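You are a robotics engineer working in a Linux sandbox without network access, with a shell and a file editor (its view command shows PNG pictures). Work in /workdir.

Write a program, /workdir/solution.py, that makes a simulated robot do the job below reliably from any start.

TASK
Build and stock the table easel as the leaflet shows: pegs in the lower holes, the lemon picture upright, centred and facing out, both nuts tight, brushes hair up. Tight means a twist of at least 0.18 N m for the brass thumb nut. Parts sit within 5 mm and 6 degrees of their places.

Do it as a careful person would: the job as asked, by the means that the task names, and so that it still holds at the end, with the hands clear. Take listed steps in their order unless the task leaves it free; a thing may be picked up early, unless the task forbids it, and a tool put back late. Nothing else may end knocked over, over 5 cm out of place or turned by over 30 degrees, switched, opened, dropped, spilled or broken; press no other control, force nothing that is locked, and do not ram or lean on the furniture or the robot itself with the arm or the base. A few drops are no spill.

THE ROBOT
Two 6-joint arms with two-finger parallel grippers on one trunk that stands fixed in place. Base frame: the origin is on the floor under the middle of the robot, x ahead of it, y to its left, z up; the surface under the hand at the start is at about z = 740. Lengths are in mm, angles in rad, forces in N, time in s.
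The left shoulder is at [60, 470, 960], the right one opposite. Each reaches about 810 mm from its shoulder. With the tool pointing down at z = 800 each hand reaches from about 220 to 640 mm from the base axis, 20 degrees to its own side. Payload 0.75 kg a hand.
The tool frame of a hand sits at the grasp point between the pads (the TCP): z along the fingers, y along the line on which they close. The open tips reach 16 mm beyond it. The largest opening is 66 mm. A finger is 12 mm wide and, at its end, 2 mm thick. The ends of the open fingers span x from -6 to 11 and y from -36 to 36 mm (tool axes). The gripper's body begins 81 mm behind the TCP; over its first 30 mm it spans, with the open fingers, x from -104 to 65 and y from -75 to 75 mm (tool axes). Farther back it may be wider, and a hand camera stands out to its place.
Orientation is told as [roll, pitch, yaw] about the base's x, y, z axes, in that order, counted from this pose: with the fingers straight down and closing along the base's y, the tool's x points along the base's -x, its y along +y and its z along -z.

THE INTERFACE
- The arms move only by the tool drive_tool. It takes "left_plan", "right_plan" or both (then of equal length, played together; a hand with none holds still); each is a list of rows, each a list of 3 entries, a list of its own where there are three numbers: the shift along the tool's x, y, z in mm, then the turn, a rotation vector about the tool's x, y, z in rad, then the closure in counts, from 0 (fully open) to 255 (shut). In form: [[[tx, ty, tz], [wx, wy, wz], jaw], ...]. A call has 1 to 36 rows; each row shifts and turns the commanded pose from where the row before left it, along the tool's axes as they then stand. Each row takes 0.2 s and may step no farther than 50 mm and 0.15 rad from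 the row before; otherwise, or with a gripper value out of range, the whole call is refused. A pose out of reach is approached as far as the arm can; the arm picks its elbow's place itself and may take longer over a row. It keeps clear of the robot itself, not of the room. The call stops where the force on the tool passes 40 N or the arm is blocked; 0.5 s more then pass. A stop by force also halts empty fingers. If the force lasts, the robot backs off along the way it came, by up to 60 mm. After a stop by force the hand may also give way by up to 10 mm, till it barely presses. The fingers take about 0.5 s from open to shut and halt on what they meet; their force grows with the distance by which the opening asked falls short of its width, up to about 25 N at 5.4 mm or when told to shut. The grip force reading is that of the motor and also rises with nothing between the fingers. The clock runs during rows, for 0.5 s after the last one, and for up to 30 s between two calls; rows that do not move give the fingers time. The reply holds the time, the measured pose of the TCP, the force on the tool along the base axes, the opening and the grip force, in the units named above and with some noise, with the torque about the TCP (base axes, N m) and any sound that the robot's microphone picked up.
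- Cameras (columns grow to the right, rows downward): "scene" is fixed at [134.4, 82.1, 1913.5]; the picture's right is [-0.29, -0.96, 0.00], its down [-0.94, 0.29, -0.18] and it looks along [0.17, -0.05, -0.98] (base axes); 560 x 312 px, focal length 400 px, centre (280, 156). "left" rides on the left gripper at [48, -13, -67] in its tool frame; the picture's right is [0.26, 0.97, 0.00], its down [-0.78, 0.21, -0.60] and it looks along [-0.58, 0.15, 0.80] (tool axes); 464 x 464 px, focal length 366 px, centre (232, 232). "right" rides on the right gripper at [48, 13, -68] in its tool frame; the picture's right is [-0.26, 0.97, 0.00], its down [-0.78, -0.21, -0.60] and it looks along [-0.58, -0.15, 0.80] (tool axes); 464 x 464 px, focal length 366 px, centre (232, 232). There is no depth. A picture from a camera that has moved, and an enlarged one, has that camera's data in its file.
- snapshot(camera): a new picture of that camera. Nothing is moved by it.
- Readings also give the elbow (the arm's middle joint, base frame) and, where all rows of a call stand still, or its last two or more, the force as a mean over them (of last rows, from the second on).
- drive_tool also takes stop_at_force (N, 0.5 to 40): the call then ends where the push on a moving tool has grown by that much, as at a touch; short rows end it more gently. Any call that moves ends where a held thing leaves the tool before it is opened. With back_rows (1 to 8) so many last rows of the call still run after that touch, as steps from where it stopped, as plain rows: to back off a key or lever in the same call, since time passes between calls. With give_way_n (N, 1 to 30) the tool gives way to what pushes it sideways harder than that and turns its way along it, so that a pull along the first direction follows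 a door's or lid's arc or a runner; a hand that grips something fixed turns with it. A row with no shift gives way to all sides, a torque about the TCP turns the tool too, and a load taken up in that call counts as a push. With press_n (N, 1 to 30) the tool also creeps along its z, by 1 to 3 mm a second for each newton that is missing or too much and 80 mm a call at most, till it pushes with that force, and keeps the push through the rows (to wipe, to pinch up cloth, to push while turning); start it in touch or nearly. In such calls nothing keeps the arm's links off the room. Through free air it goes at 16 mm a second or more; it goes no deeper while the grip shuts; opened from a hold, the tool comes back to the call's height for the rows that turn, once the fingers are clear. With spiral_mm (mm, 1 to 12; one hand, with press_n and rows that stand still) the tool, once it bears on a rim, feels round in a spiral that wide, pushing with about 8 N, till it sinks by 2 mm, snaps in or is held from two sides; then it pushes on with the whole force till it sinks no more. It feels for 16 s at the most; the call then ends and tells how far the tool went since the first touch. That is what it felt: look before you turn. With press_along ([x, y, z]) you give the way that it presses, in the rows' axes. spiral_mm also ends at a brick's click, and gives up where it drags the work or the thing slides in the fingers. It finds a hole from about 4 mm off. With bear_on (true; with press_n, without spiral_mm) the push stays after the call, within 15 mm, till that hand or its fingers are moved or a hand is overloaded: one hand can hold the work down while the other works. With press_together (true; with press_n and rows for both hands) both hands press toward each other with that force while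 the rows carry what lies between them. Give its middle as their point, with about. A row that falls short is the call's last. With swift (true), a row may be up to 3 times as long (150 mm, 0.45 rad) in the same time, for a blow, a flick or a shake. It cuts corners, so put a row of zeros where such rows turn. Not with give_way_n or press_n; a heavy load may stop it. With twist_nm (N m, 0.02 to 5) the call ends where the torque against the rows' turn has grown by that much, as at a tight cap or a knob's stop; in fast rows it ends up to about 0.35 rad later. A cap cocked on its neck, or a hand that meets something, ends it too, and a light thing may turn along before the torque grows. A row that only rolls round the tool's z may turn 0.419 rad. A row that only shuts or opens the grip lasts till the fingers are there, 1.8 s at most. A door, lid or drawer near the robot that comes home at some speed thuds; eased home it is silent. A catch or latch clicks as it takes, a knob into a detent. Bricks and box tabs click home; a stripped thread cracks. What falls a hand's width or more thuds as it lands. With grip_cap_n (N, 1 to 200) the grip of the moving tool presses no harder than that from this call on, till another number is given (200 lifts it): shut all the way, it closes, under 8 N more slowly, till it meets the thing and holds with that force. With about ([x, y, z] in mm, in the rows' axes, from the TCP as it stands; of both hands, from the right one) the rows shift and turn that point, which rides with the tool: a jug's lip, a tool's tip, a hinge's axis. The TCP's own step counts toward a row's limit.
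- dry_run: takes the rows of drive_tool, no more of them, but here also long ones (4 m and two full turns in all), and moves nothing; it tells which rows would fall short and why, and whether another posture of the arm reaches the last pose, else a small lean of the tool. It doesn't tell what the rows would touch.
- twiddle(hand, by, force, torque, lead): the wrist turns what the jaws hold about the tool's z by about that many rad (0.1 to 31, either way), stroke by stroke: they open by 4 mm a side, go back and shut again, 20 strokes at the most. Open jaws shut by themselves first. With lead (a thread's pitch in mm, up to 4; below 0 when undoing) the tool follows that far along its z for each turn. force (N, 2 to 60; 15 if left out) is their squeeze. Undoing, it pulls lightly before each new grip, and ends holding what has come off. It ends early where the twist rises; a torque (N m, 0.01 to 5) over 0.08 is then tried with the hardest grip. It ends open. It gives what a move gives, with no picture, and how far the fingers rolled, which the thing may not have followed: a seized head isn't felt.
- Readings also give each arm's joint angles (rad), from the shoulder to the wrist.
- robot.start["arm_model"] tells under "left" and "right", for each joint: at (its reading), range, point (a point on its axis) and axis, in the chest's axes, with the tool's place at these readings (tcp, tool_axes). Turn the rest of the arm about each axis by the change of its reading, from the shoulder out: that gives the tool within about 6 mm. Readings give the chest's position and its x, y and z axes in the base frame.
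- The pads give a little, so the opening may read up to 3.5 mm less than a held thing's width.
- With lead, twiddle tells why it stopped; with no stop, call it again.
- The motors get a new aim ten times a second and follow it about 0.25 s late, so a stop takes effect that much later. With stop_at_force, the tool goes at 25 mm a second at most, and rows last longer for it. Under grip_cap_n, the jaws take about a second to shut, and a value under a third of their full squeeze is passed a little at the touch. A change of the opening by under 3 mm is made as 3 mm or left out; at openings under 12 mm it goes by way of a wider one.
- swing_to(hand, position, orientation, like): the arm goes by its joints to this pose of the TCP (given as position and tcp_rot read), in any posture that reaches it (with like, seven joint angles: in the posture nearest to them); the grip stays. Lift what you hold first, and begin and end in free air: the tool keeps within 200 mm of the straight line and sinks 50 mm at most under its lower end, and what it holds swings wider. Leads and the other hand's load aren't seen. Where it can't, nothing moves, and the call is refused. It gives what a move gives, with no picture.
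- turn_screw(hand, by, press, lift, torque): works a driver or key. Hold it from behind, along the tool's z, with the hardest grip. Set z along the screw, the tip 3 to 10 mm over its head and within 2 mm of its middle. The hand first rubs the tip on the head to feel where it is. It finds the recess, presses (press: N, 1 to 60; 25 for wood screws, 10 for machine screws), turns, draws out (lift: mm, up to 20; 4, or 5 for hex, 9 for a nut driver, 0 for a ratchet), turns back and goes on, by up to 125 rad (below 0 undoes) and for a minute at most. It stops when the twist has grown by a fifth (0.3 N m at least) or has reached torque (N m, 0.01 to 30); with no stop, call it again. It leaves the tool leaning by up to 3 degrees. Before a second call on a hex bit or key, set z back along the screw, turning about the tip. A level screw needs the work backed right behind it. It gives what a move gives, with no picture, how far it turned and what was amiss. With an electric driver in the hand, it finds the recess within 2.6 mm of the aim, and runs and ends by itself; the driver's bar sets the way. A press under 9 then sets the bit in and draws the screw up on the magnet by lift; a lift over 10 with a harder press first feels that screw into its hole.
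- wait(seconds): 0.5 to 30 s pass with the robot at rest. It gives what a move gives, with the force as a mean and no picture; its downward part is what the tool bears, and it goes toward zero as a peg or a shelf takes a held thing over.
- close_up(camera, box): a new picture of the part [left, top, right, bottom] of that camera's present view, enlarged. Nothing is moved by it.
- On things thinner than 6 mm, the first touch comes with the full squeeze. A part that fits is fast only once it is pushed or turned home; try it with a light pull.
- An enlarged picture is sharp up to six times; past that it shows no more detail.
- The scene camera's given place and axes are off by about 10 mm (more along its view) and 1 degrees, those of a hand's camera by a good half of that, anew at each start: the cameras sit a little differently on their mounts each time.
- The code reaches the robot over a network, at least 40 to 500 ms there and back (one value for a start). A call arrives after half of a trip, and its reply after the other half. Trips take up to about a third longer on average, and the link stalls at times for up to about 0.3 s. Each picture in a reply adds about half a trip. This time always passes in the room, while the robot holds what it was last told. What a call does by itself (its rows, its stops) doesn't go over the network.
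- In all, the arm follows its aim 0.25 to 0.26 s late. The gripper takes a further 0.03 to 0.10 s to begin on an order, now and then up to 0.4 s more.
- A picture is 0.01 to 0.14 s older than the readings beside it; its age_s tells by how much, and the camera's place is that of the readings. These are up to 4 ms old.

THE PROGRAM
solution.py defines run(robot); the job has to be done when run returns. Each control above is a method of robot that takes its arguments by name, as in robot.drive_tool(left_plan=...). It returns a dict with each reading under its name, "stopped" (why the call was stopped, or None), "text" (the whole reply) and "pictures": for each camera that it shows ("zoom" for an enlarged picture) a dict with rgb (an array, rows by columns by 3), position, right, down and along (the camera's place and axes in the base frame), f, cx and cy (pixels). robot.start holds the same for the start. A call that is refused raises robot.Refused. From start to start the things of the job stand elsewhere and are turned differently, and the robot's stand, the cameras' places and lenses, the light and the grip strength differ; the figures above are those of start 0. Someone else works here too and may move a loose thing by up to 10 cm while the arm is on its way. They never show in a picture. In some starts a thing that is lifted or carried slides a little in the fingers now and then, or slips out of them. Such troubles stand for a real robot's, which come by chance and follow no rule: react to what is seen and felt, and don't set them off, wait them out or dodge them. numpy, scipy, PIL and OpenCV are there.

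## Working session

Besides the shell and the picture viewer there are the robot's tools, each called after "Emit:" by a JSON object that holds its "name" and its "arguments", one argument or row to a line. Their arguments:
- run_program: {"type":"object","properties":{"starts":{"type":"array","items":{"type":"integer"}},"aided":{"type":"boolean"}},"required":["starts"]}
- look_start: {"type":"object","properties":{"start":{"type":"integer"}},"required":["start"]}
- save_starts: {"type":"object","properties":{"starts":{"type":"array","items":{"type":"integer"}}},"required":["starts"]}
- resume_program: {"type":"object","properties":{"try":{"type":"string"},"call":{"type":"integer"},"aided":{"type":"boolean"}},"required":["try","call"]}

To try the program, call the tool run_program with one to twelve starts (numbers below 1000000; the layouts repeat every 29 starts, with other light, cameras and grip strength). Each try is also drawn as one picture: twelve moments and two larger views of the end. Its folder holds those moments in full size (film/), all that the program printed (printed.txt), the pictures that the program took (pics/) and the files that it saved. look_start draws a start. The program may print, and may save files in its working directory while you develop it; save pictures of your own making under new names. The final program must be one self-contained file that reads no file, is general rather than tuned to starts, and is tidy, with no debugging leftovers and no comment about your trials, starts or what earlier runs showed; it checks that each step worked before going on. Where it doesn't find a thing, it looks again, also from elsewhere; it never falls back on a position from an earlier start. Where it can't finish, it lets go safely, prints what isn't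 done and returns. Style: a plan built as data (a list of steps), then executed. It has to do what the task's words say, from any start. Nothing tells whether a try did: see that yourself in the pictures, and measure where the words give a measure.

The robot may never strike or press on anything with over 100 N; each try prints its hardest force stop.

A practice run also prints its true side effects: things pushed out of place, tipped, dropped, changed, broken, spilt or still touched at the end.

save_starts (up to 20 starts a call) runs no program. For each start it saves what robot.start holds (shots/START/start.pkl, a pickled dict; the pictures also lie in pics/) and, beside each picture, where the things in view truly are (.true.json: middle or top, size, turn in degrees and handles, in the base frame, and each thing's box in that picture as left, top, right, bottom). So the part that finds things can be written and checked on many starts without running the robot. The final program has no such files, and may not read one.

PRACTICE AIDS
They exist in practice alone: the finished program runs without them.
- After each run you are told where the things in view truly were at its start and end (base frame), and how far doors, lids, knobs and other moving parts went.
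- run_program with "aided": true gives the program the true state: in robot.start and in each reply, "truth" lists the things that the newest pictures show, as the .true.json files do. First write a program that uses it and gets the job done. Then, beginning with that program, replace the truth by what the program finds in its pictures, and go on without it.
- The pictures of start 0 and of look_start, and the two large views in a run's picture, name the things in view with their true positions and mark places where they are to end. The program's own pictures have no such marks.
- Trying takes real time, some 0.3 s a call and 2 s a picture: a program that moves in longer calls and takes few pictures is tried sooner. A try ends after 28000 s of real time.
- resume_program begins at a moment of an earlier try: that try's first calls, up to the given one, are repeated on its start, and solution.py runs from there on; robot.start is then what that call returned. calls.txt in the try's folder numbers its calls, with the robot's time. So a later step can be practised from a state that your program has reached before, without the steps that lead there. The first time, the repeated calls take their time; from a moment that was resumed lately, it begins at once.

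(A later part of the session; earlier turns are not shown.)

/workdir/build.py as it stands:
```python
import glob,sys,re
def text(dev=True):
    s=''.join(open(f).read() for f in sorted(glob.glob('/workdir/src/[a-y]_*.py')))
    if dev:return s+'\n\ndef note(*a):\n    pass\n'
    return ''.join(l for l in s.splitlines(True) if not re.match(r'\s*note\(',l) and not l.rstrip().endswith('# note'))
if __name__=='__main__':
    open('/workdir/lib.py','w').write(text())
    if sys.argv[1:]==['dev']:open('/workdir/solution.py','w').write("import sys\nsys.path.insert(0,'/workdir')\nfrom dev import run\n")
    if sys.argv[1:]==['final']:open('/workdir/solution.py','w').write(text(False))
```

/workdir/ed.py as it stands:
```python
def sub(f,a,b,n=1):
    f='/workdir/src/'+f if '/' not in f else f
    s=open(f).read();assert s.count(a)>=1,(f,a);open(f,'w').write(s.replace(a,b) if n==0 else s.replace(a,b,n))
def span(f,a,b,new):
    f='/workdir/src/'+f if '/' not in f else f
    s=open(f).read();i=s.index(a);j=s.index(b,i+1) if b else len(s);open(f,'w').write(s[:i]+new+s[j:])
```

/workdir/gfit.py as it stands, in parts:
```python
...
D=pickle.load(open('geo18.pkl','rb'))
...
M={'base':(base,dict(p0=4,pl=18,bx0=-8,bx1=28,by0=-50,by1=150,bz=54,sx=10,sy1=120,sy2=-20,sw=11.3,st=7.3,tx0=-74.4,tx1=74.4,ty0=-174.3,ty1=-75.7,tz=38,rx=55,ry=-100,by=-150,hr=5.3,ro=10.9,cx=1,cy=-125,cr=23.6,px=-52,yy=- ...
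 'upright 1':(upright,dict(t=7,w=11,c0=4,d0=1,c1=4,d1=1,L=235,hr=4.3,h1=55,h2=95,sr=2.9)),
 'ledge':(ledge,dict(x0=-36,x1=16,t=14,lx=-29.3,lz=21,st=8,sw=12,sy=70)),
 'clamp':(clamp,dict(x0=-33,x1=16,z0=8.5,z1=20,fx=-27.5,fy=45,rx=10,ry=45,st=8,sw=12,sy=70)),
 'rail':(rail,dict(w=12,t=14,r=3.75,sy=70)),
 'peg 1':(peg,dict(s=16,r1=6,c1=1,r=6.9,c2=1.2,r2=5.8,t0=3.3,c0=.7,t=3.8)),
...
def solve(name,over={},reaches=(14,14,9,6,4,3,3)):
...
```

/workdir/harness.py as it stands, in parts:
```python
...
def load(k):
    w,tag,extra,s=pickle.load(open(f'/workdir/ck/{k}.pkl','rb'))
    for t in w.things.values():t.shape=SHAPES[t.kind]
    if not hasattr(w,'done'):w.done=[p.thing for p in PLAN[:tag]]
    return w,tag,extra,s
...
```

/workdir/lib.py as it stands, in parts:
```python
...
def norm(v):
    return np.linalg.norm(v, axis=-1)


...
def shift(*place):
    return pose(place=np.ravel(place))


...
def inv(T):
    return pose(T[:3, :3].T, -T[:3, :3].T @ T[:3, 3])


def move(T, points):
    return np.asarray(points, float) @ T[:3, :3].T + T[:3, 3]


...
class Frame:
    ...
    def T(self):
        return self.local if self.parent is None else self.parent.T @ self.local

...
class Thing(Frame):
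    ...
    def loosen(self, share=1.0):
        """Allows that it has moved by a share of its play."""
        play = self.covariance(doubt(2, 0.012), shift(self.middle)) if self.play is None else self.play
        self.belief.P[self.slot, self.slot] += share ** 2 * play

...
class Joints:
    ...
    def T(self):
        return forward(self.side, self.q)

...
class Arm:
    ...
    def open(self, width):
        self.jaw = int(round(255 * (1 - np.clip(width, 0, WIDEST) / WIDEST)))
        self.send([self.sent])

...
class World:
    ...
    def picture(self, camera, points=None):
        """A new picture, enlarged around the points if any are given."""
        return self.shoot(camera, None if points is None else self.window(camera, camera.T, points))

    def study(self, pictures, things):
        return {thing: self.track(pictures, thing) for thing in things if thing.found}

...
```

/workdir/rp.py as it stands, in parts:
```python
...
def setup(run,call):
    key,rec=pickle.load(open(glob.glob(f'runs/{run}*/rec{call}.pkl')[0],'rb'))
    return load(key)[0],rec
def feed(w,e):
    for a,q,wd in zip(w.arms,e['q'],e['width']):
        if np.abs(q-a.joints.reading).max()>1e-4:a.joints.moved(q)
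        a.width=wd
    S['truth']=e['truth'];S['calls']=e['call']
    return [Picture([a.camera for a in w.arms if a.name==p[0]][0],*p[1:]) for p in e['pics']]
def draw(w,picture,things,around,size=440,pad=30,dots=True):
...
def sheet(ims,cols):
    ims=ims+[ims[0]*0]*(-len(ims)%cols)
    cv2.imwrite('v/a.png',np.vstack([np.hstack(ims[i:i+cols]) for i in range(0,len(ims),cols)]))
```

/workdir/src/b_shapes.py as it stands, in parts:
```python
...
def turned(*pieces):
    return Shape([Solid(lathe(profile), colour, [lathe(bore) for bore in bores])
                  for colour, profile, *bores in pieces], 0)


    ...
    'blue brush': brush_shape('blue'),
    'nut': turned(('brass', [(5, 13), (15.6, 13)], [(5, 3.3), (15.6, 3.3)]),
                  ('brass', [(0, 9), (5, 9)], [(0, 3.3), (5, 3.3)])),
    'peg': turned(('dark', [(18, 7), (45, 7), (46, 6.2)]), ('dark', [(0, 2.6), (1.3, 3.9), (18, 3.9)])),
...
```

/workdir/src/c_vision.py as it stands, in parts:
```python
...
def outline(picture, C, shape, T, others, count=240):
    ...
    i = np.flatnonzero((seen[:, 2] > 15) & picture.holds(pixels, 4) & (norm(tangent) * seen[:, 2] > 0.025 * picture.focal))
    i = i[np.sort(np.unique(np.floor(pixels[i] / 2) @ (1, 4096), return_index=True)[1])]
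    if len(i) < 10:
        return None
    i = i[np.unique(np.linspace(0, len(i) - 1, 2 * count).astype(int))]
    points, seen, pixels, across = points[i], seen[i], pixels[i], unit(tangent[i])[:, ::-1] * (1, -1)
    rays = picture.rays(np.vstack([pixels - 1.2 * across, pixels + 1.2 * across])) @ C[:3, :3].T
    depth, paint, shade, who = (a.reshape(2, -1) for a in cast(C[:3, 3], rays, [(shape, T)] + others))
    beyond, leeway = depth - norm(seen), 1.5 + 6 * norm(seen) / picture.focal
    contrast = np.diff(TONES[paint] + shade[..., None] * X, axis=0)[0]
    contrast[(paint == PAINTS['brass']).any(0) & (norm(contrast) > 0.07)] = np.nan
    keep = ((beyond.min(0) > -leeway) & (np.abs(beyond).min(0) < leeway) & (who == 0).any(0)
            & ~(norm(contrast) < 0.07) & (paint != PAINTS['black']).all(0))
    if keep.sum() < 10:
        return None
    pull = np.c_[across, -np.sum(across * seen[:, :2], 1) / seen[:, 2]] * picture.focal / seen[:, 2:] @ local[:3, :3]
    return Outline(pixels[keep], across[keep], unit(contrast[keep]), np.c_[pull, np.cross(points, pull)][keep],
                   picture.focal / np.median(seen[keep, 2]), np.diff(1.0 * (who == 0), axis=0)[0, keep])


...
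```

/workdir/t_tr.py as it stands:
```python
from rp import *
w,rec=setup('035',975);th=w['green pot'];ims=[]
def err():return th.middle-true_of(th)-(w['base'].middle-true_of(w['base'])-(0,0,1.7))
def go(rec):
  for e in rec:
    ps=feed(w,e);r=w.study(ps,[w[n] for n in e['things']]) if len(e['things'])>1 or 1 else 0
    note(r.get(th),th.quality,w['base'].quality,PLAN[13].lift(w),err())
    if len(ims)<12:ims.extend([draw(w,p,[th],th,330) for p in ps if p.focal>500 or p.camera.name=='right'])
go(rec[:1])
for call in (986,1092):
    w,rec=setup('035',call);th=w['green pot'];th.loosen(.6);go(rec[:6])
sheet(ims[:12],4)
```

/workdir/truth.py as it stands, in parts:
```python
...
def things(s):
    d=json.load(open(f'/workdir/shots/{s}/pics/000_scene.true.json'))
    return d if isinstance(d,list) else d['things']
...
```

View /workdir/v/a.png

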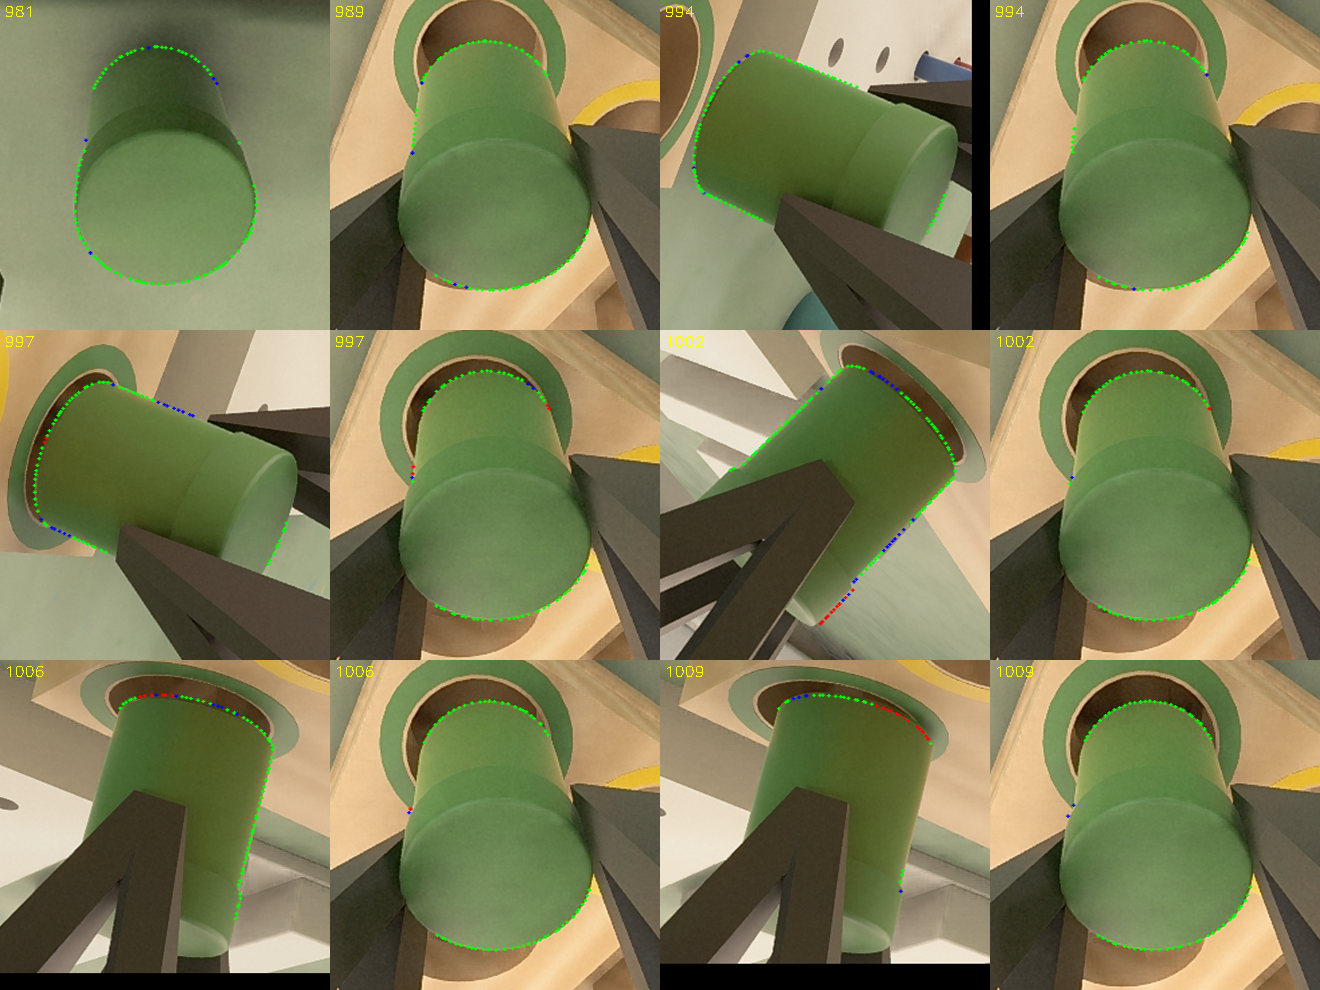

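```bash
cd /workdir; cat > t_tn.py <<'E'
from rp import *
w,rec=setup('035',745);th=w['nut 1'];f=type('F',(),{})();L=[];Q=[]
for call in (745,840,947):
  for e in setup('035',call)[1]:
    ps=feed(w,e);th.loosen(1);w['rail'].loosen(1);th.local=th.local@shift(0,0,-.3*(call==745));r=w.study(ps,[w[n] for n in e['things']])
    L.append(move(inv(w['rail'].T),th.T[:3,3])[2]-13.3);Q.append(th.quality)
print(np.array(L));print(np.array(Q))
E
OMP_NUM_THREADS=1 python3 t_tn.py | grep -v jolt
python3 - <<'E'
from ed import *
sub('c_vision.py',"""    beyond, leeway = depth - norm(seen), 1.5 + 6 * norm(seen) / picture.focal
""","""    beyond = (depth - norm(seen)) / (1.5 + 6 * norm(seen) / picture.focal) / np.where(who == 0, 1 if shape.symmetry else 3, 1)
""")
sub('c_vision.py',"(beyond.min(0) > -leeway) & (np.abs(beyond).min(0) < leeway)","(beyond.min(0) > -1) & (np.abs(beyond).min(0) < 1)")
E
python3 build.py dev;OMP_NUM_THREADS=1 python3 t_tn.py | grep -v jolt;OMP_NUM_THREADS=1 python3 t_tr.py
```

```text
[4.41 4.42 4.16 3.81 3.79 3.52 3.44 3.04 2.53 2.28 2.19 1.85 1.55 0.69 0.69 0.61 0.56 0.55 0.79 0.81 0.66 0.63 0.47 0.67 0.53 0.56 0.5  0.59 0.7 ]
[0.81 0.83 0.86 0.86 0.78 0.81 0.79 0.78 0.86 0.79 0.73 0.83 0.84 0.82 0.82 0.86 0.83 0.76 0.65 0.82 0.8  0.82 0.75 0.8  0.83 0.8  0.78 0.83 0.86]
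[4.38 4.37 4.12 3.64 3.3  3.19 2.21 2.69 2.26 1.9  1.61 1.5  1.24 0.42 0.51 0.02 0.23 0.34 0.31 0.41 0.47 0.34 0.18 0.4  0.34 0.34 0.28 0.32 0.48]
[0.85 0.83 0.74 0.8  0.56 0.8  0.84 0.83 0.64 0.62 0.46 0.81 0.8  0.9  0.7  0.5  0.77 0.71 0.66 0.78 0.76 0.82 0.72 0.75 0.82 0.79 0.76 0.79 0.84]
c981 p0 [True] 0.90 - -19.92 (0.69 -0.66 0.36)
c989 p0 [True] 0.77 0.81 38.14 (1.38 -0.03 -0.70)
c994 p0 [True True True] 0.87 0.83 39.02 (1.42 0.08 0.12)
c997 p0 [True True] 0.67 0.83 20.81 (0.59 0.07 -0.09)
c1002 p0 [True True True] 0.73 0.69 22.08 (1.26 -0.57 0.13)
c1006 p0 [True True True] 0.68 0.76 22.41 (0.57 -0.43 0.44)
c1009 p0 [True True] 0.65 0.64 19.95 (0.68 -0.74 0.99)
c1095 p0 [True] 0.81 0.86 37.30 (1.93 -0.05 -0.82)
c1100 p0 [True True True] 0.89 0.74 38.60 (0.44 -0.38 0.50)
c1106 p0 [True True] 0.75 0.70 21.06 (1.34 0.21 -0.04)
c1116 p0 [True True] 0.69 0.69 20.76 (0.82 -0.54 -0.33)
c1121 p0 [True True True] 0.67 0.75 21.22 (0.59 -0.32 0.11)
c1125 p0 [True True True] 0.63 0.70 21.62 (0.50 -0.25 -0.51)
```

View /workdir/v/a.png

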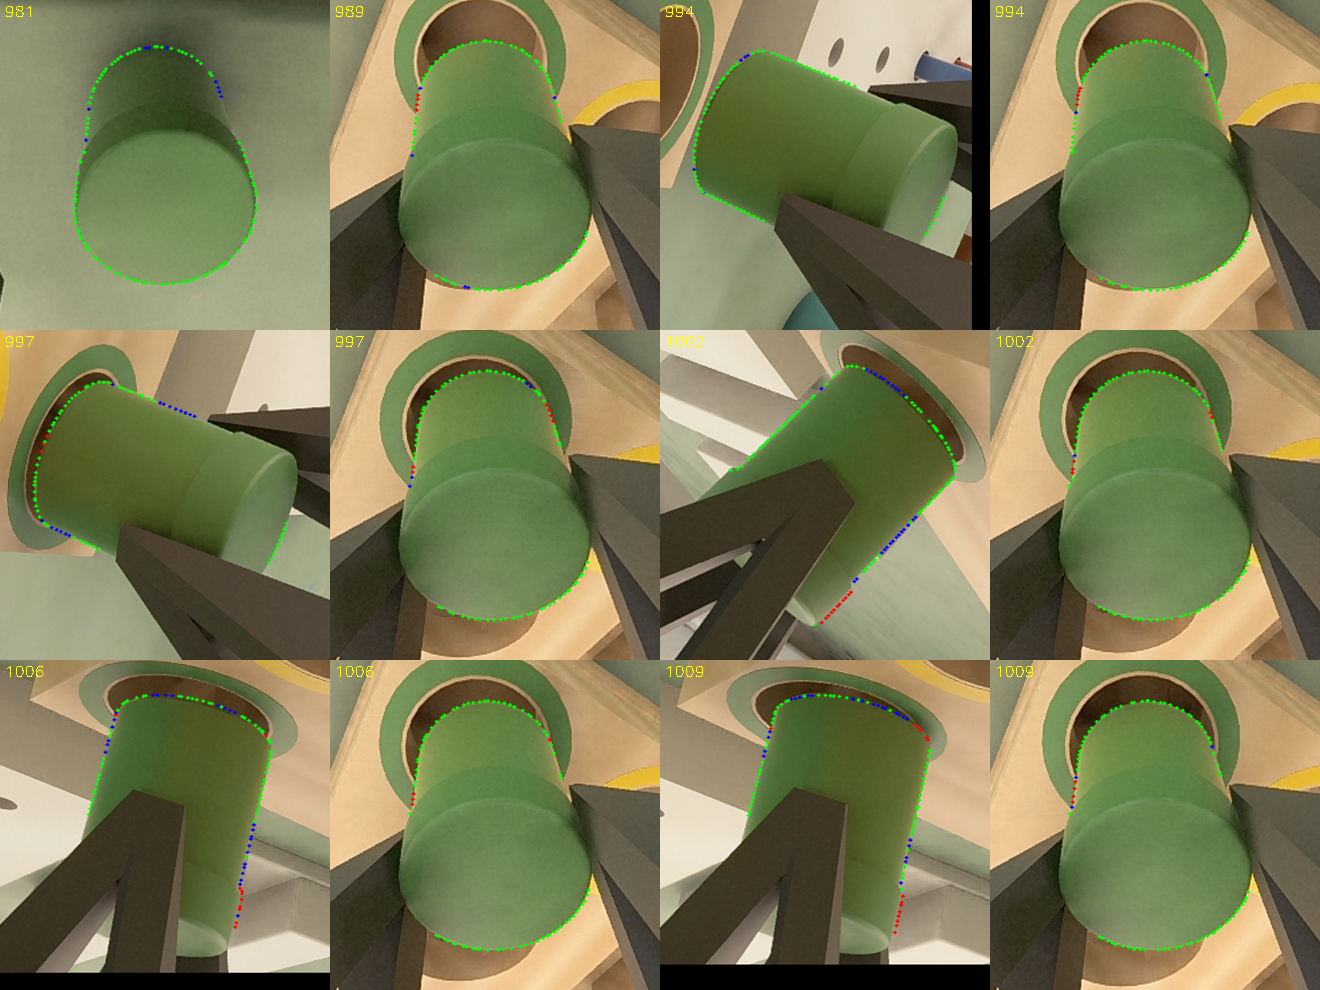

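```bash
cd /workdir; cat > gfit3.py <<'E'
from gfit2 import *
nut=lambda g:turned(('brass',[(g.z0,g.r-g.d0),(g.z0+g.c0,g.r),(g.z1-g.c1,g.r),(g.z1,g.r-g.d1)],[(g.z0,g.h),(g.z1,g.h)]),('brass',[(0,g.c),(g.z0,g.cc)],[(0,g.h),(g.z0,g.h)]))
gfit.M['nut 1']=(nut,dict(z0=5,z1=15.8,r=13,h=3.3,c=9,cc=9,d0=.5,c0=.5,d1=.5,c1=.5))
gfit.solve('nut 1',reaches=(6,4,3,3));ims=pickle.load(open('v/g_nut 1.pkl','rb'))[:3]
w,rec=setup('035',745);th=w['nut 1'];D=[];raw=[]
for e in rec:
    ps=feed(w,e);th.loosen(1);w['rail'].loosen(1);th.local=th.local@shift(0,0,-.3);r=w.study(ps,[w[n] for n in e['things']]);p=ps[0]
    D.append(dict(name='nut 1',T={n:t.T.copy() for n,t in w.things.items() if t.found},C=p.camera.T.copy(),pics=[(p.rgb,p.focal,p.centre+.5)],arms=[(a.side,a.q.copy(),a.width) for a in w.arms]))
    if th.quality<.7:raw.append(draw(w,p,[th],th,400))
gfit.D=D[::2];gfit.solve('nut 1',reaches=(6,4,3,3))
sheet([cv2.resize(i[...,::-1],(400,400)) for i in ims]+raw[:3],3)
E
OMP_NUM_THREADS=1 python3 gfit3.py | grep -v jolt
```

```text
nut 1 5 z0=5.15±0.08 z1=16.20±0.05 r=13.02±0.03 h=3.29±0.03 c=9.17±0.06 cc=8.54±0.08 d0=0.56±0.11 c0=0.18±0.08 d1=0.44±0.02 c1=0.81±0.08
nut 1 8 z0=5.06±0.03 z1=16.29±0.06 r=13.17±0.05 h=3.23±0.26 c=8.71±0.06 cc=9.00±0.03 d0=0.35±0.07 c0=0.97±0.22 d1=0.82±0.10 c1=1.36±0.18
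```

View /workdir/v/a.png

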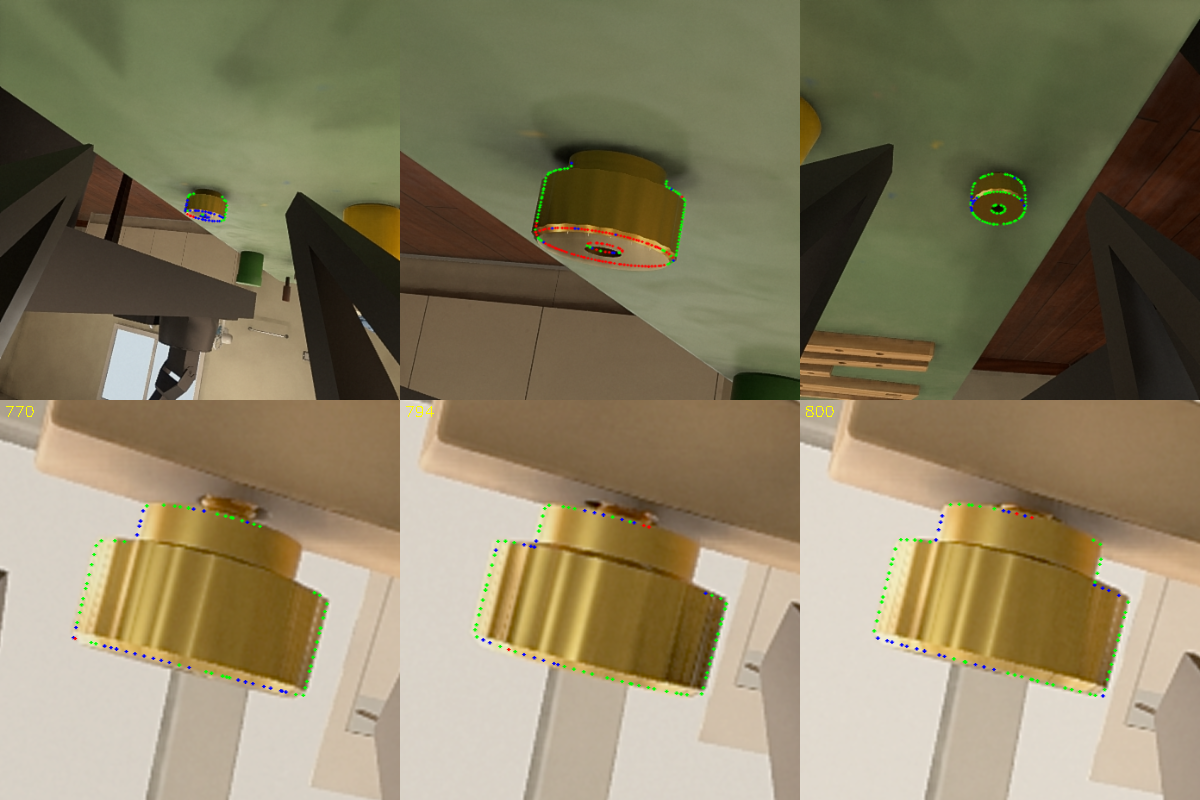

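```bash
cd /workdir; python3 - <<'E'
from ed import *
sub('b_shapes.py',"""[(5, 13), (15.6, 13)], [(5, 3.3), (15.6, 3.3)]),
                  ('brass', [(0, 9), (5, 9)],""","""[(5, 13), (15.2, 13), (16, 12.5)], [(5, 3.3), (16, 3.3)]),
                  ('brass', [(0, 8.8), (5, 8.8)],""")
E
python3 build.py dev;OMP_NUM_THREADS=1 python3 t_tn.py | grep -v jolt; sed -n '836,850p;948,975p' runs/035_start4/calls.txt | cut -c1-150
```

```text
[ 4.2   4.22  3.95  3.53  3.33  3.2   3.03  2.78  2.32  1.99  1.95  1.59  1.34  1.07  0.62  0.38  0.09  0.19  0.22  0.33  0.39  0.28  0.27  0.35 -0.54 -0.55 -0.52 -0.58 -0.39]
[0.93 0.94 0.92 0.93 0.82 0.93 0.9  0.9  0.9  0.93 0.81 0.95 0.91 0.71 0.56 0.73 0.84 0.82 0.8  0.94 0.8  0.84 0.77 0.62 0.84 0.82 0.84 0.8  0.75]
836 1738.5 s drive_tool
837 1744.4 s drive_tool
838 1744.7 s snapshot
839 1745.1 s snapshot
840 1746.4 s wait
841 1746.7 s snapshot
842 1749.7 s drive_tool
843 1751.0 s wait
844 1753.9 s drive_tool
845 1755.1 s wait
846 1758.0 s drive_tool
847 1759.2 s wait
848 1759.5 s snapshot
849 1760.5 s drive_tool
850 1764.7 s drive_tool
948 1931.3 s drive_tool
949 1936.0 s drive_tool
950 1937.1 s drive_tool
951 1940.9 s drive_tool
952 1941.1 s snapshot
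953 1943.1 s drive_tool
954 1946.7 s drive_tool
955 1947.8 s drive_tool
956 1951.6 s drive_tool
957 1951.9 s snapshot
958 1953.4 s drive_tool
959 1957.1 s drive_tool
960 1958.2 s drive_tool
961 1962.1 s drive_tool
962 1962.3 s snapshot
963 1964.4 s drive_tool
964 1967.9 s drive_tool
965 1969.0 s drive_tool
966 1972.9 s drive_tool
967 1973.1 s snapshot
968 1975.2 s drive_tool
969 1978.7 s drive_tool
970 1979.8 s drive_tool
971 1983.5 s drive_tool
972 1983.8 s snapshot
973 1985.1 s drive_tool
974 1987.3 s drive_tool
975 1988.5 s wait
```

```bash
cd /workdir; cat t_goal.py | head -30; ls runs/035_start4/film; grep -h "base" runs/0{19,20,21,22,23}_start{13,17,18,19}/log.txt 2>/dev/null | head; ls runs | tr '\n' ' '
```

```text
import sys
from t_plan import *
def upto(n,name):
    w=ideal(n)
    for nm,g,o,d in GOALS:
        th=w[nm];T=w['base'].T@(shift(g) if g else shift(19,-20 if nm=='peg 1' else 120,73)@turn(Y,-np.pi/2))
        if nm==name:return w,th,Target(T,o,d)
        th.put(T,doubt(1,.01))
if __name__=='__main__':
  name=sys.argv[1]
  for n in map(int,sys.argv[2:]):
    w,th,tg=upto(n,name);G=GRASPS[th.kind];obs=w.placed([th])+[(PLATFORM,np.eye(4))]
    print(n,w['base'].T[:2,3],th.middle)
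    for arm in w.arms:
        res=[]
        for g,wd,c in zip(G.T,G.width,G.cost):
            if (tg.T@g)[2,2]>0.1:continue
            s=drop_station(arm,th,g,wd,tg,obs)
            if s.cost<np.inf:res.append((s.cost+c,s.cost,move(g,PAD),np.degrees(angle_between(s.tool[:3,2],-Z)),np.degrees(heading(s.tool[:3,2])),s.tool[2,0],s.opening))
        res.sort(key=lambda r:r[0]);print(arm.name,len(res))
        for r in res[:7]:print('   %.1f %.1f'%r[:2],r[2],'tilt %.0f head %.0f xz %.1f open %.0f'%r[3:])
00_1443s.png
01_1521s.png
02_1602s.png
03_1686s.png
04_1775s.png
05_1871s.png
06_1871s.png
07_1973s.png
08_2080s.png
09_2190s.png
10_2309s.png
11_2340s.png
002_start1 003_start1 004_start0 005_start0 006_start0 006_start1 006_start4 007_start0 007_start1 007_start4 008_start0 008_start1 008_start4 009_start0 010_start1 011_start1 012_start1 013_start11 013_start12 013_start14 013_start15 013_start16 013_start2 013_start3 013_start9 014_start3 015_start11 015_start16 015_start2 015_start9 016_start12 016_start4 016_start5 017_start4 018_start4 019_start4 020_start4 021_start4 022_start4 023_start12 023_start4 024_start4 025_start4 026_start4 027_start4 028_start4 029_start4 030_start4 031_start4 032_start4 033_start4 034_start4 035_start4 
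```

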